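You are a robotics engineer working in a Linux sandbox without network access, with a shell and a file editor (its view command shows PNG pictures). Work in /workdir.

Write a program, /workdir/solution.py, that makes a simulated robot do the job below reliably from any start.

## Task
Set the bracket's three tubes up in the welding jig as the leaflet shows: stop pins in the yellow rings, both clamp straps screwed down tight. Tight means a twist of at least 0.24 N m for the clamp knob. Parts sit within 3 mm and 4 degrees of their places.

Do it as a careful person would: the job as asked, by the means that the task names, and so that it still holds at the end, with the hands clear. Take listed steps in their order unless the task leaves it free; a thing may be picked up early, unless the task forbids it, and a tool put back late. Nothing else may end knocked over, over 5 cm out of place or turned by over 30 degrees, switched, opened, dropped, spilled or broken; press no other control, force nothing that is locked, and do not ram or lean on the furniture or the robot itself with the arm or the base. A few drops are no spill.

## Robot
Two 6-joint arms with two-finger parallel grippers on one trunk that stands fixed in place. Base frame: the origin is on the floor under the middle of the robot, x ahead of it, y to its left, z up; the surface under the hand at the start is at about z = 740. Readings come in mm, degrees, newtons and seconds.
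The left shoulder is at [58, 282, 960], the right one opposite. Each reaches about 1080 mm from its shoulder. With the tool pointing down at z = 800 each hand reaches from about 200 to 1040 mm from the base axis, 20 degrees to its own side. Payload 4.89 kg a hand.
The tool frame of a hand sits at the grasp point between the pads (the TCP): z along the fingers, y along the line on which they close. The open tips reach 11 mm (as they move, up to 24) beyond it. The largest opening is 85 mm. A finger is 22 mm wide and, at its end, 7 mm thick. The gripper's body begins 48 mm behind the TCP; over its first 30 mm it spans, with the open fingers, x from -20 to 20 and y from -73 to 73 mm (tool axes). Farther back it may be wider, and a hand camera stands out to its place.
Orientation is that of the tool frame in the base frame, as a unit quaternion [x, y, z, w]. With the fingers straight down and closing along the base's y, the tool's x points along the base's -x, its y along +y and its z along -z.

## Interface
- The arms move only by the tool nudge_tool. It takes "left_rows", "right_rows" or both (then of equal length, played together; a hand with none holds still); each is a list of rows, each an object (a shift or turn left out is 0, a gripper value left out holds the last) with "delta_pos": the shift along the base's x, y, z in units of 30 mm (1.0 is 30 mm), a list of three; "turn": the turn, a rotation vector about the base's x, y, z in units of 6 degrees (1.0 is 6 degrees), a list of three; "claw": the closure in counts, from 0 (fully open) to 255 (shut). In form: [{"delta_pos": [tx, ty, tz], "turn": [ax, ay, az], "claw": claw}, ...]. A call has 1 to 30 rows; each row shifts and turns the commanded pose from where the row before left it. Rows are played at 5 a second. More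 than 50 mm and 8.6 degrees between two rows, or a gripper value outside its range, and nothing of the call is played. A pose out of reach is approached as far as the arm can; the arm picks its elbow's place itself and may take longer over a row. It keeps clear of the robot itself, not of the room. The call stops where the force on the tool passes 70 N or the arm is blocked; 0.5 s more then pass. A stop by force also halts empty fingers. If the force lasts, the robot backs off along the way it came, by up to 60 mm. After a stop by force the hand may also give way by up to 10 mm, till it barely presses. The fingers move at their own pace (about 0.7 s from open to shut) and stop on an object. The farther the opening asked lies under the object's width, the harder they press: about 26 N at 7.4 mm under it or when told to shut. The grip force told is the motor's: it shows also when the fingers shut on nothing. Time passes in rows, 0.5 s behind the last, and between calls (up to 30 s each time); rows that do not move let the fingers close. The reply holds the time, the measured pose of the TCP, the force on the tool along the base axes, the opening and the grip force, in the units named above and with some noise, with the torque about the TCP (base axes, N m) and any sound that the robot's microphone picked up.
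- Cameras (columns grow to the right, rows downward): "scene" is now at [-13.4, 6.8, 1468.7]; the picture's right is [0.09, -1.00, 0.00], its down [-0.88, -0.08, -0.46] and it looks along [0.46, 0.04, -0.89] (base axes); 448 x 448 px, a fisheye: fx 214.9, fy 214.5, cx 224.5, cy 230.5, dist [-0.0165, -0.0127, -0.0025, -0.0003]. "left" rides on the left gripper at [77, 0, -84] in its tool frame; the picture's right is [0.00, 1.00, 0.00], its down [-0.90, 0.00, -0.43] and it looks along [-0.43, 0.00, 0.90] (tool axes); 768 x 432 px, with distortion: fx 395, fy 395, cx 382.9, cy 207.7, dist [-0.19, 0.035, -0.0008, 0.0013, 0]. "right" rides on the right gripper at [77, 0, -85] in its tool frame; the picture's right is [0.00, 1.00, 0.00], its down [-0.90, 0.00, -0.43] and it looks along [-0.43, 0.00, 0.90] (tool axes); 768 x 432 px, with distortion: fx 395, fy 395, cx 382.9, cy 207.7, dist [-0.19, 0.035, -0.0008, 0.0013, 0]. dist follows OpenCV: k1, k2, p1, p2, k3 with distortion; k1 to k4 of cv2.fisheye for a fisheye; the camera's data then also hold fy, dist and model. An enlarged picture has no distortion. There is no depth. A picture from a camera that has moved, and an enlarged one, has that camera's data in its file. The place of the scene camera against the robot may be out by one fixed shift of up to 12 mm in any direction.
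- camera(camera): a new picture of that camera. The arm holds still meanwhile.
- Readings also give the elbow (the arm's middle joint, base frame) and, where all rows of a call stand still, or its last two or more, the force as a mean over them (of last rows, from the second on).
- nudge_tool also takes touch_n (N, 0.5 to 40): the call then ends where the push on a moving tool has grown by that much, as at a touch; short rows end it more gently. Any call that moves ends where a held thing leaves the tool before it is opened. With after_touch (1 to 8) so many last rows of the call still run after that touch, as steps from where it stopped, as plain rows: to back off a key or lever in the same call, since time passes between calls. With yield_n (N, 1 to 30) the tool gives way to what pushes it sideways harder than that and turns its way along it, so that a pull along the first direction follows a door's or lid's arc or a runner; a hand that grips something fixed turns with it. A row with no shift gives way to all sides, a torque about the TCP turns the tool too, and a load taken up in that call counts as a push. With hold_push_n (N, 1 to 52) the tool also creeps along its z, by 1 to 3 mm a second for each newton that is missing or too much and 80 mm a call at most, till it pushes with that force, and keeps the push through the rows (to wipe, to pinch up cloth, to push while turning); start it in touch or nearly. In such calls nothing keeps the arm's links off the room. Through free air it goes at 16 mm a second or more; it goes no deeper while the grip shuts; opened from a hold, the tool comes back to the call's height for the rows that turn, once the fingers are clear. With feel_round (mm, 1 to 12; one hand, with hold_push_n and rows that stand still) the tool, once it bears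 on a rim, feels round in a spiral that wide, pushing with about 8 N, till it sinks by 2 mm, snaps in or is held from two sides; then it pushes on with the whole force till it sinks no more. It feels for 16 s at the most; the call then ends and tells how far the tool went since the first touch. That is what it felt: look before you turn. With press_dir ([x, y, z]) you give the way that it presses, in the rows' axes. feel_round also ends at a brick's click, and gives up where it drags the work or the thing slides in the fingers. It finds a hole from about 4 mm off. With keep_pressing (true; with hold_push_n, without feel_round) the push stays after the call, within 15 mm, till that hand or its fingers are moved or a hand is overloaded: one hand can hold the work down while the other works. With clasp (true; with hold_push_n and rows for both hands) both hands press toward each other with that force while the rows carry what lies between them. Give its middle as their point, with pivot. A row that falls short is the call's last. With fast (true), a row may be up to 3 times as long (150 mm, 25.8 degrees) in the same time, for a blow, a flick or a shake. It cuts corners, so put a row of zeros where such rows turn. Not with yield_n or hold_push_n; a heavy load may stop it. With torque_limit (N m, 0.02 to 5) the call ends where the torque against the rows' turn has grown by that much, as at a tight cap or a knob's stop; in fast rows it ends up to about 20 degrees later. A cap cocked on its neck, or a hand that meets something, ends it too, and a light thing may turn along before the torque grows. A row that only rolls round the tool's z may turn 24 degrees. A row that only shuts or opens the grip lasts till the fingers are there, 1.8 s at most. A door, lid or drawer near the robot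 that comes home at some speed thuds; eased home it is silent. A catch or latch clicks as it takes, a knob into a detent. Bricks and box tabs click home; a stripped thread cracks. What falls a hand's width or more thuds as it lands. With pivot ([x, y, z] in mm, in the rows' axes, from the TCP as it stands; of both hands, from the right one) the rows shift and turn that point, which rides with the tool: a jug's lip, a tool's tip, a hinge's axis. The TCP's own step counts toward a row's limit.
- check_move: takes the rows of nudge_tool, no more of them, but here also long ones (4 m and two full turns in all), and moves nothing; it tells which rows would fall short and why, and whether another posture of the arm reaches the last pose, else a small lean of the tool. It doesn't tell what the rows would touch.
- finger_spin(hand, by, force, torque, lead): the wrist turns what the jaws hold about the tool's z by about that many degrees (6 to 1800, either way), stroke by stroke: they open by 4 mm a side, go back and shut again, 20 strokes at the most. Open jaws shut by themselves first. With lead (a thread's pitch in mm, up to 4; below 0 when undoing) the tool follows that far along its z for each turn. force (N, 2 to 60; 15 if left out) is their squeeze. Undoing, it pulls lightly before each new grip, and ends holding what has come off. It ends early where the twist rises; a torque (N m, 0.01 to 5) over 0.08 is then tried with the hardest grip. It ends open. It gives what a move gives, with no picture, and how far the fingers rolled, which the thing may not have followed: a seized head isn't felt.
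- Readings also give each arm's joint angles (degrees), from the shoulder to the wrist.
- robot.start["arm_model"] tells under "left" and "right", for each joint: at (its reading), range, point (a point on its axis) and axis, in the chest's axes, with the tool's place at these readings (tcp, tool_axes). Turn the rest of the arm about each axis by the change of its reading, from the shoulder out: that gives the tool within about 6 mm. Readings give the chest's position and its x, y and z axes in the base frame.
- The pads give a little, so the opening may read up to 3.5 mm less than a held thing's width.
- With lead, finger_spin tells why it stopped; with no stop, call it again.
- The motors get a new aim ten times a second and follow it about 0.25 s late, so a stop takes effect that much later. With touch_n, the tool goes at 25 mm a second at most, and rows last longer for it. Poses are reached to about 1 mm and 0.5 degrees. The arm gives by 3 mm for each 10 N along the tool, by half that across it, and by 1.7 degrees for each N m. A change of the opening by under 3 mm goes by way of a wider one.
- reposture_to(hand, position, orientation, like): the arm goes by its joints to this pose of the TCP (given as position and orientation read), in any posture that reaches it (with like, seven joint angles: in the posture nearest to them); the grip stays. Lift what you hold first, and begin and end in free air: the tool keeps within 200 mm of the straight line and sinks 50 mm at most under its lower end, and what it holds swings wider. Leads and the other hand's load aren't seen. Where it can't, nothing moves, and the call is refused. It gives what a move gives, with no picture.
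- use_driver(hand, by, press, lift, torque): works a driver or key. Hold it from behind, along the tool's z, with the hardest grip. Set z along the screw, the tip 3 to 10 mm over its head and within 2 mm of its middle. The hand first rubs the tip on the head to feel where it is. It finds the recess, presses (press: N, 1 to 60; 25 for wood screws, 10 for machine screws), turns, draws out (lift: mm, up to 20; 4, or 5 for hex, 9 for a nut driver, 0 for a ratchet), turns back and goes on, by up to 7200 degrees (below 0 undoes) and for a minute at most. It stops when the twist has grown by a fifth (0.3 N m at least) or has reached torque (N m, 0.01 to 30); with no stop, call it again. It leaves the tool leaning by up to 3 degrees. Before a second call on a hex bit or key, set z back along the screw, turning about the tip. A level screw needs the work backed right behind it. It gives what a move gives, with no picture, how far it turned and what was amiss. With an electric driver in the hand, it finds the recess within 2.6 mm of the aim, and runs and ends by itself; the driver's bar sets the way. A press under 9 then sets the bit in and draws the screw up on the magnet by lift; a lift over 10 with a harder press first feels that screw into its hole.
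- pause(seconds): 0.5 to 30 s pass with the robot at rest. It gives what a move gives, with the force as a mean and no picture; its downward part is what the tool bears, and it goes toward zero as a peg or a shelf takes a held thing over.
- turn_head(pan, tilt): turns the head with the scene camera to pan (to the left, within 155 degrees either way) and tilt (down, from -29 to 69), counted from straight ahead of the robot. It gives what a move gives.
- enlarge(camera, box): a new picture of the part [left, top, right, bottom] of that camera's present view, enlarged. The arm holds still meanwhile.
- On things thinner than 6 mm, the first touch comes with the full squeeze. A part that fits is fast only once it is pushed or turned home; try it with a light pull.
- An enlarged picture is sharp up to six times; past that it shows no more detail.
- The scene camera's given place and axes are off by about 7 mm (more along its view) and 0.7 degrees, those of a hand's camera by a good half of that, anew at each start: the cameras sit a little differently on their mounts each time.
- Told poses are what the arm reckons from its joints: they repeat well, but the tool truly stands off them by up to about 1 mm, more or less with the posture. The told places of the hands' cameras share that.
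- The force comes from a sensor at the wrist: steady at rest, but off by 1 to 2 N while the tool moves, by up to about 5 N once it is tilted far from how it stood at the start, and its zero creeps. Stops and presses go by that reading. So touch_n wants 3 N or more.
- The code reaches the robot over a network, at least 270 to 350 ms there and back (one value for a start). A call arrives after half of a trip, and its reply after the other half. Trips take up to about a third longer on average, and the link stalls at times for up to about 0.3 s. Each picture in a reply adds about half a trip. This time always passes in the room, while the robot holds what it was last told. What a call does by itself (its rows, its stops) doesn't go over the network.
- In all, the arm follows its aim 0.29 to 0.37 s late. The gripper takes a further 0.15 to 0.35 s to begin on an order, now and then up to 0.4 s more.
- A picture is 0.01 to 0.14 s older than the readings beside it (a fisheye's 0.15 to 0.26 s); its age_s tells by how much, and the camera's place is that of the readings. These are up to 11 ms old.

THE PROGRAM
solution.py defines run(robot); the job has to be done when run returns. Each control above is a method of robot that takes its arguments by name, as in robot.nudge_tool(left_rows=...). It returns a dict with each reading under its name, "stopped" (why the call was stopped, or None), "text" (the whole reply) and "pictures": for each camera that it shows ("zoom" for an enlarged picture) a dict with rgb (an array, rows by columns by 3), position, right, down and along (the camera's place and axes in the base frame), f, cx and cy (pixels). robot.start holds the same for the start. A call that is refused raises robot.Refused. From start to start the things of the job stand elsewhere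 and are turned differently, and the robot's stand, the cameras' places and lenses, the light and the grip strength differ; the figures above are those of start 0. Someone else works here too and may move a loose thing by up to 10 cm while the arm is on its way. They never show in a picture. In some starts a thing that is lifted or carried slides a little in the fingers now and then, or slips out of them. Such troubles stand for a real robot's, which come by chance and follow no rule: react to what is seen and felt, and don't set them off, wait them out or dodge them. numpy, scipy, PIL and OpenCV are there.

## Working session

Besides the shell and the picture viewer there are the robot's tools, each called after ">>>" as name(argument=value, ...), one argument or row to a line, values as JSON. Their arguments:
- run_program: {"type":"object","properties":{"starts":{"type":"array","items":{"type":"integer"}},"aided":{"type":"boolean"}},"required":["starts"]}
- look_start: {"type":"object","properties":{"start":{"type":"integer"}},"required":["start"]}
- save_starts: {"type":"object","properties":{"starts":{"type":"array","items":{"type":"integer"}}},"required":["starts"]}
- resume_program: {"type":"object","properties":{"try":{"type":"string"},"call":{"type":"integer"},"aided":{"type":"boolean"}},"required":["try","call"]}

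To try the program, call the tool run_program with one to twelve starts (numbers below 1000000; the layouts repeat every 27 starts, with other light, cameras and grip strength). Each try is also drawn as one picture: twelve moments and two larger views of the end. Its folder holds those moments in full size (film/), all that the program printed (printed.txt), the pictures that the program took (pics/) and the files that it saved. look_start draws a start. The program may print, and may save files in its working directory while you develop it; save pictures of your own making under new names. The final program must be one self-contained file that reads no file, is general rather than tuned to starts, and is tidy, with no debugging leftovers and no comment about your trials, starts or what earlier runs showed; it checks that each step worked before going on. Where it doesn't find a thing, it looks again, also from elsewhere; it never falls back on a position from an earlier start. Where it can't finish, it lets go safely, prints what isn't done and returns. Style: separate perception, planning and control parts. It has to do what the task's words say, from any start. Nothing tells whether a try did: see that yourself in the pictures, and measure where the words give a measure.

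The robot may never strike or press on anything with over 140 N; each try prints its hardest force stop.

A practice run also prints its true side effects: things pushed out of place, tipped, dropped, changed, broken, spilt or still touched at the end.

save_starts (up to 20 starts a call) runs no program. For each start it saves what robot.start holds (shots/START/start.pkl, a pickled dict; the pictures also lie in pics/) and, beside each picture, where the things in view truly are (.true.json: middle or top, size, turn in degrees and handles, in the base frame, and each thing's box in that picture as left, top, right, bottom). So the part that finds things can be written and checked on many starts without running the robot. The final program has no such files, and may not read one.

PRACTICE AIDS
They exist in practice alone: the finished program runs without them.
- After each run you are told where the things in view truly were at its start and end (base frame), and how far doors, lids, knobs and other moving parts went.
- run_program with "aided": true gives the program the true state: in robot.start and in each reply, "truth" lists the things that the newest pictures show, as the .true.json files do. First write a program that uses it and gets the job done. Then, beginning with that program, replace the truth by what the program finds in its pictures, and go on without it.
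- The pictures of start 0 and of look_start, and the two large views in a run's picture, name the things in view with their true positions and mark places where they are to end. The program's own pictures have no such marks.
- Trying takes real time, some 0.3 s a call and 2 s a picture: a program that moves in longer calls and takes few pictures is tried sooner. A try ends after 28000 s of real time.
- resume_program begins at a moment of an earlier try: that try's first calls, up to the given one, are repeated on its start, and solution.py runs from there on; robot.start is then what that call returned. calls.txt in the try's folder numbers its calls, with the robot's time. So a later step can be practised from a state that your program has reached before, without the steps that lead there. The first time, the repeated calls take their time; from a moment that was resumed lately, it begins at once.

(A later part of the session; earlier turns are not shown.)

```bash
cd /workdir; cat src/d_parts.py
```

```text
# ======================================================================================
# Perception: the loose parts and the leaflet
# ======================================================================================

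FLAT = np.array([15, 15, 0.01, 0.01, 0.01, 15])
FREE = np.array([15, 15, 8, 12, 12, 15])


def hidden(view, points, solids, grown=0.0):
    """Whether any of the solids lies between the camera and each point."""
    flags = np.zeros(len(points), bool)
    if len(points):
        low, high = np.minimum(points.min(0), view.eye) - grown, np.maximum(points.max(0), view.eye) + grown
        for solid in solids:
            if (solid.high > low).all() and (solid.low < high).all():
                flags |= solid.hides(view.eye, points, grown)
    return flags


def beyond(view, points):
    """Points far along the same lines of sight."""
    rays = points - view.eye
    return view.eye + 1200 * rays / np.linalg.norm(rays, axis=1, keepdims=True)


def in_sight(view, points, solids=()):
    return view.inside(view.project(points), 4) & ~hidden(view, points, view.hand, 1.0) & ~hidden(view, points, solids, 0.5)


def wood_colour(views, jig):
    """The bench's colour around the jig as this camera shows it."""
    grid = corners(np.arange(-200, 130, 10), np.arange(-400, 401, 10), [BENCH_LEVEL])
    points = apply(jig, grid[(grid[:, 0] < -140) | (np.abs(grid[:, 1]) > 175)])
    samples = []
    for view in views:
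        columns, rows = view.project(points[in_sight(view, points)]).round().astype(int).T
        samples.append(view.log_colour[rows, columns])
    samples = np.vstack(samples)
    return np.median(samples - samples[:, 1:2], 0) + np.median(samples[:, 1])


def silhouette(kind, pose, view):
    """Points on a part's outline, the outward normal at each, and the length of outline that each stands for."""
    eye = apply(inverse(pose), view.eye)
    pieces = []
    for solid in kind.outline:
        points, edges, first, second = solid.creases
        rays = points - eye
        rim = (np.sum(rays * first, 1) > 0) != (np.sum(rays * second, 1) > 0)
        rim[rim] = ~np.any([other.hides(eye, eye + 2 * rays[rim], -0.1) for other in kind.outline if other is not solid], 0)
        normals = np.cross(edges[rim], rays[rim] / np.linalg.norm(rays[rim], axis=1, keepdims=True))
        normals *= np.sign(np.sum(normals * (first + second)[rim], 1, keepdims=True))
        pieces.append((points[rim], normals))
    points, normals = (np.vstack(column) for column in zip(*pieces))
    lengths = np.maximum(np.linalg.norm(normals, axis=1), 1e-9)
    return apply(pose, points), (normals / lengths[:, None]) @ pose[:3, :3].T, lengths


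def halfway(view, points, steps):
    """How many steps out from each point the picture is an even mix of the colours on both sides of it."""
    lines = view.project(points[:, None] + np.linspace(-2.5, 3, 12)[:, None] * steps[:, None])
    colours = np.stack([view.sample(channel, lines) for channel in view.channels], -1)
    colours -= colours[:, -2:].mean(1, keepdims=True)
    inner = colours[:, :2].mean(1, keepdims=True)
    mix = np.sum(colours * inner, -1) / (np.sum(inner * inner, -1) + 1)
    return np.clip(0.5 * ramp(mix, 0.2, 0.8).sum(1) - 2.75, -1.5, 2.0)


def leeway(kind, pose, normals, to_eye):
    """How far inside and outside its outline a part's colour may end: metal seen aslant mirrors the room."""
    upward, facing = normals @ pose[:3, 2], to_eye @ pose[:3, 2]
    end_face = np.maximum(upward * facing, 0) * (np.abs(facing) < 0.6) * (kind is PIN)
    side_face = np.maximum(-upward, 0) * (np.abs(normals @ pose[:3, 0]) < 0.5) * (kind.colour == "steel")
    return -kind.width * end_face, kind.width * side_face


@dataclass
class Match:
    """A pose fitted to pictures; `seen` and `found` are lengths of outline on the part's four sides."""
    kind: Kind
    pose: np.ndarray
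    seen: np.ndarray
    found: np.ndarray

    @property
    def score(self):
        return 2 * self.found.sum() - self.seen.sum()

    @property
    def share(self):
        return self.found.sum() / max(self.seen.sum(), 1.0)

    @property
    def good(self):
        return self.found.sum() > 30 and self.share > 0.6 and np.all(self.found > 0.3 * (self.seen - 10))

    @property
    def whole(self):
        return self.good and self.found.min() > 6


class Fitter:
    """Fits parts' outlines to pictures, leaving out what other things hide or share a colour with."""

    def __init__(self, views, scene, ignoring=None):
        self.views, self.scene, self.ignoring = views, scene, ignoring
        self.others = [part for part in scene.parts if part is not ignoring]
        self.screens = scene.obstacles(ignoring)
        self.rings = [ring.at(scene.jig) for ring in RING_MARKS]

    def lookalikes(self, colour):
        solids = [solid for part in self.others if part.kind.colour == colour for solid in part.solids()]
        return solids + (self.rings if colour == "gold" else [])

    def edges(self, kind, pose, view, span):
        """The visible outline, and how far outside each of its points the colour truly ends."""
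        points, normals, lengths = silhouette(kind, pose, view)
        distances = np.linalg.norm(view.eye - points, axis=1)
        to_eye, behind = (view.eye - points) / distances[:, None], beyond(view, points + normals)
        usable = in_sight(view, points + 3 * to_eye, self.screens) & ~hidden(view, behind, self.lookalikes(kind.colour), 0.5)
        if kind.colour == "steel":
            usable &= hidden(view, behind, [self.scene.bench]) & ~hidden(view, behind, [self.scene.leaflet])
        points, normals, lengths, pixel = points[usable], normals[usable], lengths[usable], distances[usable] / view.focal
        inward, outward = leeway(kind, pose, normals, to_eye[usable])
        steps = np.linspace(inward - span - 2 * pixel, outward + span + 2 * pixel, 33, axis=1)
        lines = view.project(points[:, None] + steps[..., None] * normals[:, None])
        profile = view.sample(view.likeness[kind.colour], lines) - 0.5
        last = np.cumsum(profile, 1).argmax(1).clip(0, 31)
        rows = np.arange(len(points))
        inner, outer = profile[rows, last], profile[rows, last + 1]
        crossed = (inner > 0) & (outer <= 0) & view.inside(lines[rows, last + 1])
        offsets = steps[rows, last] + (steps[:, 1] - steps[:, 0]) * inner / np.maximum(inner - outer, 1e-3) * crossed
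        blur = 0.8 if kind.colour == "steel" else halfway(view, points + offsets[:, None] * normals, pixel[:, None] * normals)
        offsets += crossed * pixel * blur
        return points, normals, lengths, pixel, offsets - np.clip(offsets, inward, outward), crossed

    def fit(self, kind, guess, slack, axes=np.eye(3), spans=(9, 9, 5, 3, 2, 1.2, 1.2)):
        """The best pose near the guess; `slack` is its spread in shift and turn along the given axes."""
        basis = np.kron(np.eye(2), axes)
        prior = basis @ np.diag(1 / np.square(slack)) @ basis.T
        pose = guess
        for span in spans:
            information, pull = prior.copy(), prior @ np.concatenate(difference(pose, guess))
            for view in self.views:
                points, normals, lengths, pixel, offsets, crossed = self.edges(kind, pose, view, span)
                rows = np.hstack([normals, np.radians(np.cross(points - pose[:3, 3], normals))])
                scale = 0.3 * span + 0.3 * pixel
                weights = lengths / 8 * np.where(crossed, 1, 0.3 * (span > 4)) * np.where(offsets, 1, 0.1) / (scale ** 2 + offsets ** 2)
                information += (rows.T * weights) @ rows
                pull += rows.T @ (weights * offsets)
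            step = np.linalg.solve(information, pull)
            pose = frame(pose[:3, 3] + step[:3], twist(step)[:3, :3] @ pose[:3, :3])
        return self.judge(kind, pose)

    def judge(self, kind, pose):
        seen, found = np.zeros(4), np.zeros(4)
        for view in self.views:
            _, normals, lengths, pixel, offsets, crossed = self.edges(kind, pose, view, 2.5)
            local = normals @ (view.pose if kind.round else pose)[:3, :3]
            side = np.round(np.arctan2(0.8 * local[:, 1], local[:, 0]) / (np.pi / 2)).astype(int) % 4
            tolerance = (1.0 if kind.colour == "steel" else 0.6) + pixel
            seen += np.bincount(side, lengths, 4)
            found += np.bincount(side, lengths * crossed * ramp(np.abs(offsets), 2 * tolerance, 0.5 * tolerance), 4)
        return Match(kind, pose, seen, found)


def levelled(kind, pose):
    """The nearest attitude in which the part rests on a flat surface, about the same middle."""
    if kind.round:
        axis = pose[:3, 2]
        if abs(axis[2]) < 0.7:
            return frame(pose[:3, 3]) @ turn("z", heading(axis)) @ turn("y", 90)
        return frame(pose[:3, 3]) @ turn("z", heading(pose[:3, 0])) @ turn("x", 0 if axis[2] > 0 else 180)
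    pose = max((pose @ twin for twin in kind.twins), key=lambda twin: twin[2, 2])
    return frame(pose[:3, 3]) @ turn("z", heading(pose[:3, 0]))


def set_on(kind, pose, level):
    return moved(pose, UP * (level - apply(pose, kind.points)[:, 2].min()))


def lean_of(kind, pose):
    return angle_between(pose[:3, 2], levelled(kind, pose)[:3, 2])


def point_shank(fitter, pose):
    """A lying pin's pose, turned so that its shank is at the end where the pictures show grey."""
    def greyness(option):
        points = apply(option, corners((-3, 0, 3), (-3, 0, 3), (-22, -25, -28)))
        values = np.concatenate([view.sample(view.likeness["grey"], view.project(points[in_sight(view, points, [PIN_BODY.at(option)])]))
                                 for view in fitter.views])
        return (values.sum() + 2) / (len(values) + 5)

    return max((pose, pose @ turn("y", 180)), key=greyness)


def fit_loose(fitter, scene, kind, guess):
    """A loose part's pose near the guess: resting flat if that explains the pictures, else leaning."""
    slack = FREE * ([1, 1, 1, 0.1, 1, 1] if kind.colour == "steel" else 1)
    free = fitter.fit(kind, guess, slack, turn("z", heading(guess[:3, 0]))[:3, :3])
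    match = max((fitter.fit(kind, set_on(kind, levelled(kind, free.pose), level), FLAT, spans=(8, 5, 3, 2, 1.2, 1.2))
                 for level in scene.levels_at(free.pose[:3, 3])), key=lambda match: match.score)
    if free.share > match.share + (0.05 if scene.props(kind, free.pose, fitter.ignoring) else 0.3):
        match = free
    if kind is PIN and abs(match.pose[2, 2]) < 0.7:
        match.pose = point_shank(fitter, match.pose)
    return match


def patches(fitter, scene, view, colour):
    """Unexplained patches of a colour, each as points on a level a little over the bench."""
    step, level = 2.5, scene.jig @ shift(0, 0, BENCH_LEVEL + 22)
    xs, ys = np.arange(BENCH.low[0] - 10, 400, step), np.arange(BENCH.low[1] + 10, BENCH.high[1] - 10, step)
    mask = (view.plan_view(view.likeness[colour], level, xs, ys) > 0.5).astype(np.uint8)
    grid = apply(level, np.stack([*np.meshgrid(xs, ys, indexing="ij"), np.zeros(mask.shape)], -1))
    points = beyond(view, grid[mask > 0])
    mask[mask > 0] = ~hidden(view, points, fitter.lookalikes(colour) + view.hand + [scene.leaflet], 2.0)
    size = 6 if colour == "steel" else 3
    count, labels = cv2.connectedComponents(cv2.morphologyEx(mask, cv2.MORPH_OPEN, np.ones((size, size), np.uint8)))
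    found = [grid[labels == label] for label in range(1, count)]
    return [points for points in found if (1200 if colour == "steel" else 250) < len(points) * step ** 2 < 14000]


def guesses(scene, view, kind, patch):
    """Poses in which a part of this kind could make the patch."""
    middle = patch.mean(0)
    yaw = heading(np.linalg.svd(patch - middle, full_matrices=False)[2][0])
    attitudes = {PIN: [np.eye(4)] + [turn("z", yaw + by) @ turn("y", 90) for by in (0, 45, 90, 135)],
                 KNOB: [turn("z", by) for by in (0, 24, 48)],
                 STRAP: [turn("z", yaw) @ turn("x", roll) for roll in (0, 35, -35)],
                 BRACE: [turn("z", yaw), turn("z", yaw + 180)]}.get(kind, [turn("z", yaw)])
    for attitude, level in product(attitudes, scene.levels_at(middle)):
        pose = set_on(kind, attitude, level)
        height = apply(pose, np.vstack([solid.points for solid in kind.outline]))[:, 2].mean()
        yield moved(pose, view.on_level(view.project(middle), height)[0] * [1, 1, 0])


def discover(views, scene):
    """Adds the parts that the views show and the scene does not hold yet."""
    for colour, view in product(("gold", "red", "green", "steel"), views):
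        for patch in patches(Fitter(views, scene), scene, view, colour):
            fitter = Fitter(views, scene)
            tries = [fitter.fit(kind, guess, FLAT, spans=(12, 8, 4, 2)) for kind in scene.missing() if kind.colour == colour
                     for guess in guesses(scene, view, kind, patch)]
            tries = sorted(tries, key=lambda match: -match.score)[:3]
            best = max((fit_loose(fitter, scene, match.kind, match.pose) for match in tries),
                       key=lambda match: match.score, default=None)
            if best is not None and best.whole:
                scene.parts.append(Part(best.kind, best.pose))


def refresh(views, scene):
    """Brings the loose parts up to date with the views, and forgets those that are gone."""
    for part in [part for part in scene.parts if not part.placed]:
        fitter = Fitter(views, scene, part)
        if fitter.judge(part.kind, part.pose).seen.sum() < 70:
            continue
        starts = [part.pose]
        if part.kind is STRAP:
            starts += [levelled(STRAP, part.pose) @ turn("x", roll) for roll in (0, 35, -35)]
        match = max((fit_loose(fitter, scene, part.kind, start) for start in starts), key=lambda match: match.score)
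        if match.whole:
            part.pose = match.pose
        elif not match.good:
            scene.parts.remove(part)
    discover(views, scene)


def fit_in_hand(view, scene, kind, pose):
    """Where a held part truly is: it can slide and swing between the pads, but not across them."""
    across = view.tool[:3, 1]
    ahead = np.cross(across, pose[:3, 2]) if abs(across @ pose[:3, 2]) < 0.7 else view.tool[:3, 0]
    axes = np.column_stack([ahead / norm(ahead), across, np.cross(ahead / norm(ahead), across)])
    spin = 15 if kind is KNOB else 0.7
    fitter = Fitter([view], scene)
    fitter.screens = []
    firm = fitter.fit(kind, pose, [0.7, 0.4, 0.5, 0.5, 1.0, spin], axes, spans=(3, 2, 1.2, 0.8, 0.8))
    slid = fitter.fit(kind, pose, [8, 0.5, 8, 0.7, 15, spin], axes, spans=(12, 9, 9, 5, 3, 2, 1.2, 0.8, 0.8))
    return slid if slid.good and slid.share > firm.share + 0.08 else firm


def fit_in_place(views, scene, part, place):
    """Where a part that should sit at its place truly is."""
    fitter = Fitter(views, scene, part)
    spins = (0, 24, 48) if part.kind is KNOB else (0,)
    slack = [5, 5, 3, 2, 2, 15 if part.kind is KNOB else 4]
    return max((fitter.fit(part.kind, place @ turn("z", spin), slack, spans=(6, 5, 3, 2, 1.2, 1.2)) for spin in spins),
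               key=lambda match: match.score)


def find_leaflet(views, jig):
    """The leaflet's pose: pale paper inside its front face's border, and none outside it."""
    slope = np.array([135, 0, 265]) / np.hypot(135, 265)
    foot = [(y, 1) for y in np.linspace(-195, 195, 14)]
    sides = [(y, rise) for y in (-205, 205) for rise in (20, 50, 80, 110)]
    inner = np.array([(0, y, 0) + slope * (rise + 4) for y, rise in foot + sides])
    outer = np.array([(-7, y, 0) for y, _ in foot] + [(0, y * 1.06, 0) + slope * rise for y, rise in sides])
    papers = []
    for view in views:
        paper = view.likeness["grey"] * ramp(view.log_colour[..., 1] - view.wood[1], -0.6, -0.3)
        pixels = np.indices(view.size[::-1] // 4)[::-1].reshape(2, -1).T * 4 + 1.5
        clear = ~hidden(view, view.eye + 400 * view.rays(pixels), view.hand)
        clear = cv2.resize(clear.reshape(view.size[::-1] // 4).astype(np.float32), tuple(view.size))
        papers.append(cv2.GaussianBlur((paper - 0.5) * clear, (0, 0), 1.5))

    def best_of(xs, ys, yaws):
        places = corners(xs, ys, [BENCH_LEVEL])
        best = (-np.inf,)
        for yaw in yaws:
            points = apply(jig, places[:, None] + apply(turn("z", yaw), np.vstack([inner, outer])))
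            values = sum(view.sample(paper, view.project(points)) for view, paper in zip(views, papers))
            scores = values[:, :len(inner)].sum(1) - values[:, len(inner):].sum(1)
            best = max(best, (scores.max(), *places[scores.argmax(), :2], yaw))
        return best

    _, x, y, yaw = best_of(np.arange(130, 340, 8), np.arange(-300, 301, 12), np.arange(-30, 31, 3))
    score, x, y, yaw = best_of(x + np.arange(-8, 9, 2), y + np.arange(-18, 19, 3), yaw + np.arange(-3, 3.1, 1))
    return jig @ shift(x, y, BENCH_LEVEL) @ turn("z", yaw) if score > 6 else None


class Scene:
    """What is known of the workplace."""

    def __init__(self, jig):
        self.jig, self.parts = jig, []
        self.bench = BENCH.at(jig)
        self.fixtures = [self.bench] + [solid.at(jig) for solid in FIXTURES]
        self.leaflet = Solid(LEAFLET.points * [1, 2, 1]).at(jig @ shift(150, 0, BENCH_LEVEL))

    def obstacles(self, without=None):
        return self.fixtures + [self.leaflet] + [solid for part in self.parts if part is not without for solid in part.solids()]

    def props(self, kind, pose, without=None):
        """Whether a part in this pose leans, and has something to lean on."""
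        skin = apply(pose, kind.skin)
        raised = skin[skin[:, 2] > skin[:, 2].min() + 4]
        return lean_of(kind, pose) > 5 and any(solid.distance(raised).min() < 3 for solid in self.obstacles(without)[1:])

    def missing(self):
        return [kind for kind in KINDS if sum(part.kind is kind for part in self.parts) < kind.count]

    def levels_at(self, point):
        """The heights of the surfaces that a part around this point could rest on."""
        x, y, _ = apply(inverse(self.jig), point)
        outside = max(abs(x) - PLATE.high[0], abs(y) - PLATE.high[1])
        levels = [BENCH_LEVEL] * int(outside > -25) + [0.0] * int(outside < 15)
        levels += [RAIL_LEVEL] * int(abs(x + 55) < 60 and abs(y + 265) < 80)
        return [self.jig[2, 3] + level for level in levels]
```

```bash
cd /workdir; cat src/e_plan.py
```

```text
# ======================================================================================
# Planning: grasps, places to look from, and ways to get there
# ======================================================================================

APPROACH = 70.0
CLEAR_LEVEL = 78.0


def gaps(points, needs, solids, within=20.0):
    """The room left between the points and each solid that is near them."""
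    low, high = points.min(0) - within, points.max(0) + within
    found = []
    for solid in solids:
        if (solid.high > low).all() and (solid.low < high).all():
            near = ((points > solid.low - within) & (points < solid.high + within)).all(1)
            if near.any():
                found.append((solid.distance(points[near]) - needs[near]).min())
    return np.array(found)


def hand_gaps(tools, opening, solids):
    points, needs = hand_skin(round(opening))
    return gaps(np.vstack([apply(tool, points) for tool in tools]), np.tile(needs, len(tools)), solids)


def crowding(tool, kind, pose, opening, solids):
    """The cost of how near the hand comes to things as it closes in on a part or leaves it."""
    closed = hand_gaps([tool], kind.width, solids)
    if (closed < 0.6).any():
        return np.inf
    swept = [tool @ shift(0, 0, -back) for back in (0, 15, 35, APPROACH)]
    room = np.r_[closed, hand_gaps(swept, opening, solids), hand_gaps(swept[:1], 50, [s.at(pose) for s in kind.body]) + 2]
    return np.inf if (room < 0.6).any() else float(np.sum(np.maximum(5 - room, 0) ** 2) / 8)


def strain(arm, tools):
    """The cost of each tool pose for the arm; infinite where it is out of reach."""
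    postures = arm.postures(tools)
    lean = np.degrees(np.arccos(np.clip(-tools[..., 2, 2], -1, 1)))
    roll = np.abs(postures[..., 5])
    across = -np.sign(arm.shoulder[1]) * tools[..., 1, 3]
    cost = ((lean / 22) ** 2 + (np.maximum(30 - arm.spare_reach(postures), 0) / 12) ** 2
            + roll / 200 + (np.maximum(roll - 150, 0) / 12) ** 2 + (np.maximum(across - 150, 0) / 80) ** 2)
    return np.where(arm.reaches(tools) & (across < 340), cost, np.inf)


@lru_cache(maxsize=None)
def holds(kind):
    """Ways to hold a kind of part, as the tool's poses in the part's frame, and their costs."""
    tip = finger_tip(kind.width)
    options = []
    if kind.round:
        seats = [(1, 8, 0.0), (1, 3, 1.0), (8, 6, 0.7)] if kind is PIN else [(5, 7, 0.0), (5, 3, 1.0)]
        for (height, depth, cost), tilt, flip in product(seats, range(0, 91, 10), (0, 180)):
            hold = shift(0, 0, height) @ turn("y", tilt) @ turn("z", flip) @ FINGERS_DOWN @ shift(0, 0, depth - tip)
            options.append((hold, cost))
    else:
        length, _, top = kind.points.max(0)
        pad = corners(np.linspace(-11, 11, 12), [0], np.linspace(tip - 38, tip, 39))
        floors = [(-5, 0.0), (1.2, 0.3)] if kind is STRAP else [(3, 0.0), (9, 1.5)]
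        for (floor, cost), tilt, flip in product(floors, range(-60, 61, 10), (0, 180)):
            hold = turn("y", tilt) @ turn("z", flip) @ FINGERS_DOWN
            hold = moved(hold, UP * (floor - top - apply(hold, pad)[:, 2].min()))
            touching = apply(hold, pad)[np.abs(apply(hold, pad)[:, 2]) <= top]
            for offset in (0, 7, -7, 14, -14, 24, -24, 36, -36, 50, -50):
                if abs(offset) < 0.5 * length:
                    options.append((moved(hold, (offset - touching[:, 0].mean(), 0, 0)),
                                    cost + 60 / len(touching) + (offset / 15) ** 2))
    return np.array([hold for hold, _ in options]), np.array([cost for _, cost in options])


def equivalents(kind, pose):
    """The poses in which the part fills the same space, each with a cost of nothing."""
    if kind.round:
        if abs(pose[2, 2]) < 0.7:
            pose = pose @ turn("z", heading(inverse(pose)[:2, 2]))
        return [(pose @ turn("z", spin), 0.0) for spin in range(0, 360, 15)]
    pose = max((pose @ twin for twin in kind.twins), key=lambda twin: twin[2, 2])
    return [(pose @ turn("z", spin), 0.0) for spin in ((0,) if kind is BRACE else (0, 180))]


@dataclass
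class Transfer:
    """One hand's taking of a part from `source` to `target`."""
    hand: str
    hold: np.ndarray
    source: np.ndarray
    target: np.ndarray
    opening: float
    cost: float
    final: bool = True


def lifted(scene, kind, pose):
    """The part raised straight up until it is clear of all that stands on the jig."""
    return moved(pose, UP * max(scene.jig[2, 3] + CLEAR_LEVEL - apply(pose, kind.points)[:, 2].min(), 0))


def plan_transfer(scene, arms, part, sources, targets, limit=60.0):
    """The cheapest direct transfer, or None; sources and targets are (pose, cost) pairs."""
    kind, solids = part.kind, scene.obstacles(part)
    grips, grip_costs = holds(kind)
    best = None

    def strains(arm, options):
        poses = np.array([pose for pose, _ in options])
        rises = np.array([lifted(scene, kind, pose) for pose in poses])
        tools = poses[None] @ grips[:, None]
        free = arm.reaches(tools @ shift(0, 0, -APPROACH)) & arm.reaches((0.5 * (poses + rises))[None] @ grips[:, None])
        return np.where(free, strain(arm, tools) + [cost for _, cost in options], np.inf)

    def cheapest(grip, options, costs, openings, bound):
        choice = (bound, None, None)
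        for index in np.argsort(costs):
            for opening, extra in openings:
                if costs[index] + extra < choice[0]:
                    pose = options[index][0]
                    cost = costs[index] + extra + crowding(pose @ grip, kind, pose, kind.width + opening, solids)
                    choice = min(choice, (cost, pose, kind.width + opening), key=lambda entry: entry[0])
        return choice

    for hand, arm in arms.items():
        taking, putting = strains(arm, sources), strains(arm, targets)
        least = grip_costs + taking.min(1) + putting.min(1)
        for i in np.argsort(least):
            if least[i] >= limit:
                break
            take, source, opening = cheapest(grips[i], sources, taking[i], [(14, 0.0), (7, 2.0)],
                                             limit - grip_costs[i] - putting[i].min())
            if source is not None:
                put, target, _ = cheapest(grips[i], targets, putting[i], [(8, 0.0)], limit - grip_costs[i] - take)
                if target is not None:
                    limit = grip_costs[i] + take + put
                    best = Transfer(hand, grips[i], source, target, opening, limit)
    return best


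def free_spots(scene, part):
    """Poses for the part on clear bench, handy ones first."""
    solids = scene.obstacles(part)[1:]
    rest = set_on(part.kind, frame(axes=levelled(part.kind, part.pose)[:3, :3]), scene.jig[2, 3] + BENCH_LEVEL)
    places = apply(scene.jig, corners(np.arange(-170, 140, 30), np.arange(-480, 481, 30), [0])) * [1, 1, 0]
    order = np.linalg.norm(places[:, :2] - part.centre[:2], axis=1) + 2 * np.maximum(places[:, 0] - 800, 0)
    upright = part.kind.round and rest[2, 2] > 0.7
    for place in places[np.argsort(order)]:
        poses = [moved(turn("z", yaw) @ rest, place) for yaw in ((0,) if upright else range(0, 360, 45))]
        poses = [pose for pose in poses if (BENCH.distance(apply(inverse(scene.jig) @ shift(0, 0, -25) @ pose, part.kind.points)) < 30).all()
                 and apply(inverse(scene.jig) @ pose, part.kind.points)[:, 0].min() > BENCH.low[0] + 20
                 and not (gaps(apply(pose, part.kind.skin), np.zeros(len(part.kind.skin)), solids, 30) < 28).any()]
        if poses:
            yield poses


def plan_move(scene, arms, part, targets):
    """The next transfer that brings a part to one of the targets, by way of clear bench if need be."""
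    kind = part.kind
    sources = equivalents(kind, part.pose)
    direct = plan_transfer(scene, arms, part, sources, targets)
    if direct is not None and direct.cost < 22:
        return direct
    if lean_of(kind, part.pose) > 5:
        level = set_on(kind, levelled(kind, part.pose), apply(part.pose, kind.points)[:, 2].min())
        sources = sources + [(pose, 3.0) for pose, _ in equivalents(kind, level)]
    best, total = direct, 80.0 if direct is None else direct.cost - 10
    for spot in islice(free_spots(scene, part), 0, 24, 4):
        onward = [(pose, plan_transfer(scene, arms, part, equivalents(kind, pose), targets, 25)) for pose in spot]
        stops = [(twin, plan.cost) for pose, plan in onward if plan is not None for twin, _ in equivalents(kind, pose)]
        first = plan_transfer(scene, arms, part, sources, stops, total) if stops else None
        if first is not None:
            first.final = False
            return first
    return best


def plan_set_down(scene, arm, part, in_hand):
    """A pose on clear bench for a part that is in the hand already."""
    solids = scene.obstacles()
    for spot in islice(free_spots(scene, part), 40):
        poses = [frame(pose[:3, 3]) @ turn("z", spin) @ frame(axes=pose[:3, :3])
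                 for pose in spot for spin in (range(0, 360, 30) if len(spot) == 1 and part.kind.round else (0,))]
        costs = strain(arm, np.array(poses) @ inverse(in_hand))
        best = poses[costs.argmin()]
        if costs.min() < 12 and (hand_gaps([best @ inverse(in_hand)], part.kind.width + 9, solids[1:]) > 4).all():
            return best
    return None


def calibration_poses(arm, jig):
    """Tool poses that show the jig from different sides and with the hand turned differently."""
    bearing, side = heading(jig[:3, 3] - arm.shoulder), np.sign(arm.shoulder[1])
    for yaw, tilt, distance in ((0, 0, 400), (0, 25, 250), (90 * side, -5, 300), (-90 * side, -5, 300), (-150 * side, -35, 330)):
        attitude = turn("z", bearing + yaw) @ turn("y", -tilt) @ FINGERS_DOWN
        camera = attitude @ CAMERA @ turn("x", 7)
        posture = arm.postures(moved(attitude, jig[:3, 3] - distance * camera[:3, 2] - camera[:3, 3]))
        posture[1] -= max(15 - arm.spare_reach(posture), 0)
        yield arm.pose(posture)


@lru_cache(maxsize=None)
def outlooks():
    """Tool attitudes that put a point well above the fingers in the picture, and the line of sight of each."""
    sight = (CAMERA @ turn("x", 10))[:3, :3]
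    directions = [np.eye(4)] + [turn("z", way) @ turn("y", tilt) @ turn("z", -way)
                                for tilt in (12, 22, 32, 42, 52) for way in range(0, 360, 20)]
    cameras = np.array([(way @ turn("z", spin) @ turn("x", 180))[:3, :3] for way in directions for spin in range(0, 360, 15)])
    return np.array([frame(axes=camera @ sight.T) for camera in cameras]), cameras[:, :, 2]


def plan_look(scene, arm, now, points, towards, distance):
    """A tool pose from which the camera sees the points, looking about `towards`; and its cost."""
    tools, sights = outlooks()
    middle = (points.min(0) + points.max(0)) / 2
    options = []
    for stretch in (1.0, 1.3):
        tools = tools.copy()
        tools[:, :3, 3] = middle - stretch * distance * sights - tools[:, :3, :3] @ CAMERA[:3, 3]
        cameras = tools @ CAMERA
        local = (points[None] - cameras[:, None, :3, 3]) @ cameras[:, :3, :3]
        x, y = np.moveaxis(local[..., :2] / np.maximum(local[..., 2:], 1), -1, 0)
        unseen = np.maximum.reduce([np.abs(x) - 1.0, -y - 0.5, y - 0.14, 0 * x]).mean(1)
        change = np.abs(arm.postures(tools) - arm.postures(now))[:, 3:].sum(1)
        costs = (0.25 * strain(arm, tools) + 60 * unseen + change / 120 + 5 * (stretch - 1)
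                 + (np.degrees(np.arccos(np.clip(sights @ towards / norm(towards), -1, 1))) / 8) ** 2)
        options += [(costs[i], tools[i]) for i in np.argsort(costs)[:150] if np.isfinite(costs[i])]
    solids, floor = scene.obstacles(), scene.jig[2, 3] + CLEAR_LEVEL - 15
    for cost, tool in sorted(options, key=lambda option: option[0]):
        if apply(tool, hand_skin(WIDEST)[0])[:, 2].min() > floor and not (hand_gaps([tool], WIDEST, solids) < 15).any():
            return tool, cost
    return None, np.inf


def plan_route(scene, arm, start, end, opening, load=None):
    """Tool poses that lead up, over and down from start to end; `load` is a held part's points in the tool's frame."""
    points, needs = hand_skin(round(opening))
    if load is not None:
        points, needs = np.vstack([points, load]), np.r_[needs, np.zeros(len(load))]
    first, last = arm.postures(start), arm.postures(end)

    def leg(a, b):
        steps = max(norm(arm.pose(a)[:3, 3] - arm.pose(b)[:3, 3]) / 35, np.abs(a - b)[[0, 3, 4, 5]].sum() / 7.5)
        postures = np.linspace(a, b, int(np.ceil(steps)) + 1)[1:]
        postures[:, 1] -= np.maximum(3 - arm.spare_reach(postures), 0)
        return [arm.pose(posture) for posture in postures]

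    hang = max(pose[2, 3] - apply(pose, points)[:, 2].min() for pose in [start] + leg(first, last))
    cruise = scene.jig[2, 3] + CLEAR_LEVEL + hang
    for back, rise in ((0, 0), (50, 0), (100, 30), (200, 60), (300, 150)):
        stations = [first, first.copy(), first.copy(), last.copy(), last.copy(), last]
        for station in stations[1:5]:
            station[2] = max(station[2], cruise + rise)
        for station in stations[2:4]:
            station[1] = min(station[1], max(station[1] - back, 520))
        route = [pose for a, b in zip(stations, stations[1:]) for pose in leg(a, b)]
        least = min([12.0, *(min(gaps(apply(pose, points), needs, [scene.leaflet]), default=12) - 2 for pose in (start, end))])
        if all((gaps(apply(pose, points), needs, [scene.leaflet]) >= least).all() for pose in route):
            return route[:-1] + [end]
    return None


@dataclass
class Stroke:
    """A hand's grip on a knob in the knob's frame, and the turns about the stud between which it can screw."""
    hand: str
    hold: np.ndarray
    first: float
    last: float


def plan_stroke(scene, arms, knob):
    """The longest stroke with the most upright hand; far studs need the hand to lean."""
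    solids, spins = scene.obstacles(knob), np.arange(360, -360, -6)
    options = []
    for (hand, arm), tilt, flip in product(arms.items(), range(0, 41, 5), (0, 180)):
        hold = shift(0, 0, 5) @ turn("y", tilt) @ turn("z", flip) @ FINGERS_DOWN @ shift(0, 0, 7 - finger_tip(KNOB.width))
        tools = np.array([frame(knob.centre) @ turn("z", spin) @ hold for spin in spins])
        free = arm.reaches(tools, 12, 8) & arm.reaches(tools @ shift(0, 0, -APPROACH))
        edges = np.flatnonzero(np.diff(np.r_[0, free, 0]))
        for begin, end in zip(edges[::2], edges[1::2] - 1):
            if end - begin >= 8:
                options.append((tilt / 5 + 40 / (end - begin) + strain(arm, tools[begin:end]).mean() / 4,
                                tools[begin:end + 1:3], Stroke(hand, hold, spins[begin], spins[end])))
    for _, tools, stroke in sorted(options, key=lambda option: option[0]):
        if not (hand_gaps([moved(tool, -7 * UP) for tool in tools], KNOB.width + 12, solids) < 2).any():
            return stroke
    return None
```

```bash
cd /workdir; cat src/f_control.py
```

```text
# ======================================================================================
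# Control: moving, feeling, gripping and screwing
# ======================================================================================

TIGHT = 0.42
THREAD_PITCH = 1.25


class Mishap(Exception):
    """Something did not go as planned; the job looks again and has another try."""


class Link:
    """The robot and its newest readings."""

    def __init__(self, robot):
        self.robot, self.readings = robot, robot.start

    def nudge(self, hand, rows, **options):
        try:
            self.readings = self.robot.nudge_tool(**{hand + "_rows": rows}, **options)
        except self.robot.Refused as refusal:
            raise Mishap(f"a move was refused ({refusal})") from refusal
        return self.readings["stopped"]


class Arm:
    def __init__(self, link, name):
        self.link, self.name = link, name
        start = link.robot.start
        self.kinematics = Kinematics(start["arm_model"][name], np.array(start["chest position"]))
        self.mount, self.wood = np.eye(4), None
        self.load, self.gripping = None, False
        self.aim = self.pose

    def reading(self, name):
        return np.array(self.link.readings[f"{self.name}_{name}"], float)

    @property
    def pose(self):
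        return frame(self.reading("position"), Rotation.from_quat(self.reading("orientation")).as_matrix())

    @property
    def opening(self):
        return float(self.reading("gripper_width"))

    def look(self):
        picture = self.link.robot.camera(camera=self.name)["pictures"][self.name]
        return View(picture, self.mount, self.pose, self.opening, self.wood)

    def play(self, rows, **options):
        """Plays the rows and returns why they were stopped, if they were."""
        stopped = None
        while rows and not stopped:
            stopped, rows = self.link.nudge(self.name, rows[:30], **options), rows[30:]
            if stopped:
                self.aim = self.pose
            if self.load is not None and not self.load.held:
                raise Mishap(f"the {self.load.kind.name} slipped out of the fingers")
        return stopped

    def rows_along(self, poses, stride):
        """The rows that lead the arm's aim along the poses."""
        rows = []
        for pose in poses:
            offset, rotation = difference(self.aim, pose)
            count = int(max(norm(offset) // stride, norm(rotation) // 8.4)) + 1
            rows += [{"delta_pos": list(offset / count / 30), "turn": list(rotation / count / 6)}] * count
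            self.aim = pose
        return rows

    def follow(self, poses, opening=None):
        """Goes through free air along the poses."""
        rows = self.rows_along(poses, 40) + [{}]
        if opening is not None:
            rows[0] = {**rows[0], "claw": claw_for(opening)}
        stopped = self.play(rows)
        offset, rotation = difference(self.pose, poses[-1])
        if norm(offset) > 1.5 or norm(rotation) > 1.5:
            self.aim = self.pose
        if stopped or norm(offset) > 8 or norm(rotation) > 4:
            raise Mishap(f"the {self.name} arm did not get where it should ({stopped or 'it fell short'})")

    def settle(self, pose):
        """Goes to the pose and takes out what error is left."""
        for tolerance in (0.5, 0.8):
            offset, rotation = difference(self.pose, pose)
            if norm(offset) > tolerance or norm(rotation) > tolerance:
                self.aim = self.pose
                self.follow([pose])

    def feel(self, pose, force=5.0):
        """Goes slowly toward the pose and tells whether it touched something on the way."""
        return bool(self.play(self.rows_along([pose], 4), touch_n=force))

    def feel_round(self, radius):
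        self.play([{}] * 3, hold_push_n=7, feel_round=radius, press_dir=[0, 0, -1])
        self.aim = self.pose

    def set_opening(self, opening):
        self.gripping = opening == 0
        self.play([{"claw": claw_for(opening)}])

    def twist_about(self, centre):
        """The torque on the hand about the upright line through the centre."""
        lever = (self.pose[:3, 3] - centre) / 1000
        return float((self.reading("torque") + np.cross(lever, self.reading("wrist_force")))[2])


def claw_for(opening):
    return int(np.clip(round(255 - 3 * opening), 0, 255))


class Load:
    """A part in a hand."""

    def __init__(self, arm, kind, pose):
        self.arm, self.kind, self.grip = arm, kind, arm.opening
        self.pose = pose

    @property
    def pose(self):
        return self.arm.pose @ self.in_hand

    @pose.setter
    def pose(self, pose):
        self.in_hand = inverse(self.arm.pose) @ pose

    @property
    def held(self):
        return self.arm.opening > max(self.grip - 12, 4)

    def tool_for(self, pose):
        return pose @ inverse(self.in_hand)

    def settle(self, pose):
        self.arm.settle(self.tool_for(pose))

    def feel(self, pose, force=5.0):
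        return self.arm.feel(self.tool_for(pose), force)

    def height_over(self, pose):
        return self.pose[2, 3] - pose[2, 3]


def close_in(arm, kind, tool):
    """Brings the open fingers along their length to either side of a part."""
    arm.settle(tool @ shift(0, 0, -APPROACH))
    if arm.feel(tool, 4.0):
        if (tool[:3, 3] - arm.pose[:3, 3]) @ tool[:3, 2] > 3:
            raise Mishap(f"the fingers met something on their way to the {kind.name}")
        arm.follow([moved(arm.pose, 0.7 * UP)])


def take(arm, kind, tool, pose, least_width):
    """Grips a part that is at `pose` when the tool is at `tool`, and eases it up."""
    arm.set_opening(0)
    if not least_width <= arm.opening <= kind.width + 4:
        raise Mishap(f"the fingers shut to {arm.opening:.0f} mm, which is not the {kind.name}")
    across = arm.pose[:3, 1]
    arm.load = Load(arm, kind, moved(pose, across * (across @ (arm.pose[:3, 3] - tool[:3, 3]))))
    if arm.feel(moved(arm.pose, 16 * UP), 15.0):
        raise Mishap(f"the {kind.name} does not come up freely")


def let_go(arm):
    """Opens the fingers a little and draws them back along their length."""
    arm.load = None
    if arm.gripping:
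        arm.set_opening(max(arm.opening, 25) + 9)
    arm.feel(arm.pose @ shift(0, 0, -25), 10.0)
    arm.follow([arm.pose @ shift(0, 0, -30)])


def set_down(load, pose):
    """Lowers the part onto the bench."""
    if not load.feel(moved(pose, -15 * UP)):
        raise Mishap(f"the {load.kind.name} found no support")


def lay_tube(load, goal, aside, jig):
    """Lowers a tube beside its place and slides it against the stops both ways."""
    load.settle(moved(goal, aside + 40 * UP))
    load.feel(moved(goal, aside - 8 * UP), 6.0)
    if load.height_over(goal) > 2.5:
        load.feel(moved(goal, aside - 3 * UP), 14.0)
        if load.height_over(goal) > 5:
            raise Mishap(f"the {load.kind.name} came down on something")
    ways = [jig[:3, 0], jig[:3, 1]][::-1 if load.kind is SHORT else 1]
    for way, clear in zip(ways, (0.6 * UP, -0.8 * ways[0])):
        load.settle(frame(load.pose[:3, 3] + clear, goal[:3, :3]))
        ahead = (goal[:3, 3] - load.pose[:3, 3]) @ way
        if not load.feel(moved(load.pose, (max(ahead, 0) + 14) * way), 7.0):
            raise Mishap(f"the {load.kind.name} met no stop")
    load.feel(moved(load.pose, 4 * sum(ways)), 10.0)
    load.feel(moved(load.pose, -2 * UP), 4.0)


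def insert(load, goal, aside, free_height):
    """Lowers a pin into its hole, or a strap or knob over its stud; they meet at `free_height` over the goal."""
    start = moved(goal, (free_height + 3) * UP)
    if load.feel(moved(start, aside)):
        raise Mishap(f"the {load.kind.name} came down on something")
    if np.any(aside):
        load.feel(start, 8.0)
    load.settle(start)
    load.feel(moved(goal, -2 * UP))
    if load.height_over(goal) > 3:
        load.arm.feel_round(4)
    if load.height_over(goal) > 3:
        raise Mishap(f"the {load.kind.name} stuck {load.height_over(goal):.0f} mm over its seat")


class Screwing:
    """A hand at work on a knob that stands on its stud; the open fingers are round the knob at first."""

    def __init__(self, arm, stroke, centre):
        self.arm, self.stroke, self.centre = arm, stroke, centre
        self.hold, self.spin = stroke.hold, (stroke.first + stroke.last) / 2
        self.turned, self.idle_twist = 0.0, 0.0

    def arc(self, end, pitch):
        spins = np.linspace(self.spin, end, int(abs(end - self.spin) // 8) + 2)[1:]
        return [frame(self.centre + UP * pitch * (spin - self.spin) / 360) @ turn("z", spin) @ self.hold for spin in spins]

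    def regrip(self):
        """Goes back with open fingers and grips anew; the knob's lobes set the hand a little off its axis."""
        arm = self.arm
        arm.set_opening(KNOB.width + 11)
        self.hold = self.stroke.hold
        arm.follow(self.arc(self.stroke.first, 0))
        self.spin, self.idle_twist = self.stroke.first, arm.twist_about(self.centre)
        arm.set_opening(0)
        if abs(arm.opening - KNOB.width) > 4:
            raise Mishap("the fingers missed the knob")
        self.hold = self.hold @ shift(0, np.clip((inverse(arm.aim) @ arm.pose)[1, 3], -2, 2), 0)

    def advance(self, degrees, **options):
        """Turns the knob on; returns whether that was stopped, and the twist that the knob then takes."""
        if not self.arm.gripping or self.spin - self.stroke.last < 6:
            self.regrip()
        end = max(self.stroke.last, self.spin - degrees)
        stopped = self.arm.play(self.arm.rows_along(self.arc(end, THREAD_PITCH), 40) + [{}], **options)
        middle = (self.spin + end) / 2
        made = self.spin - middle - wrapped(heading((self.arm.aim @ inverse(self.hold))[:3, 0]) - middle)
        self.spin, self.turned = self.spin - made, self.turned + made
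        self.centre = self.centre - UP * THREAD_PITCH * made / 360
        trace(f"turned {self.turned:.0f} torque {self.arm.twist_about(self.centre) - self.idle_twist:.2f} {degrees} {bool(stopped)} F {self.arm.reading('wrist_force')} w {self.arm.opening} dy {(inverse(self.stroke.hold) @ self.hold)[1, 3]:.1f}")
        return bool(stopped), self.arm.twist_about(self.centre) - self.idle_twist

    def tighten(self):
        """Runs the knob down in long strokes, and goes on in small steps once it begins to resist."""
        small_steps = 0
        while self.turned < 4000:
            stopped, twist_now = self.advance(5) if small_steps else self.advance(220, torque_limit=0.15)
            if twist_now > TIGHT and small_steps:
                return
            small_steps = 10 if stopped else max(small_steps - 1, int(twist_now > 0.15))
        raise Mishap("the knob turns without getting tight")
```

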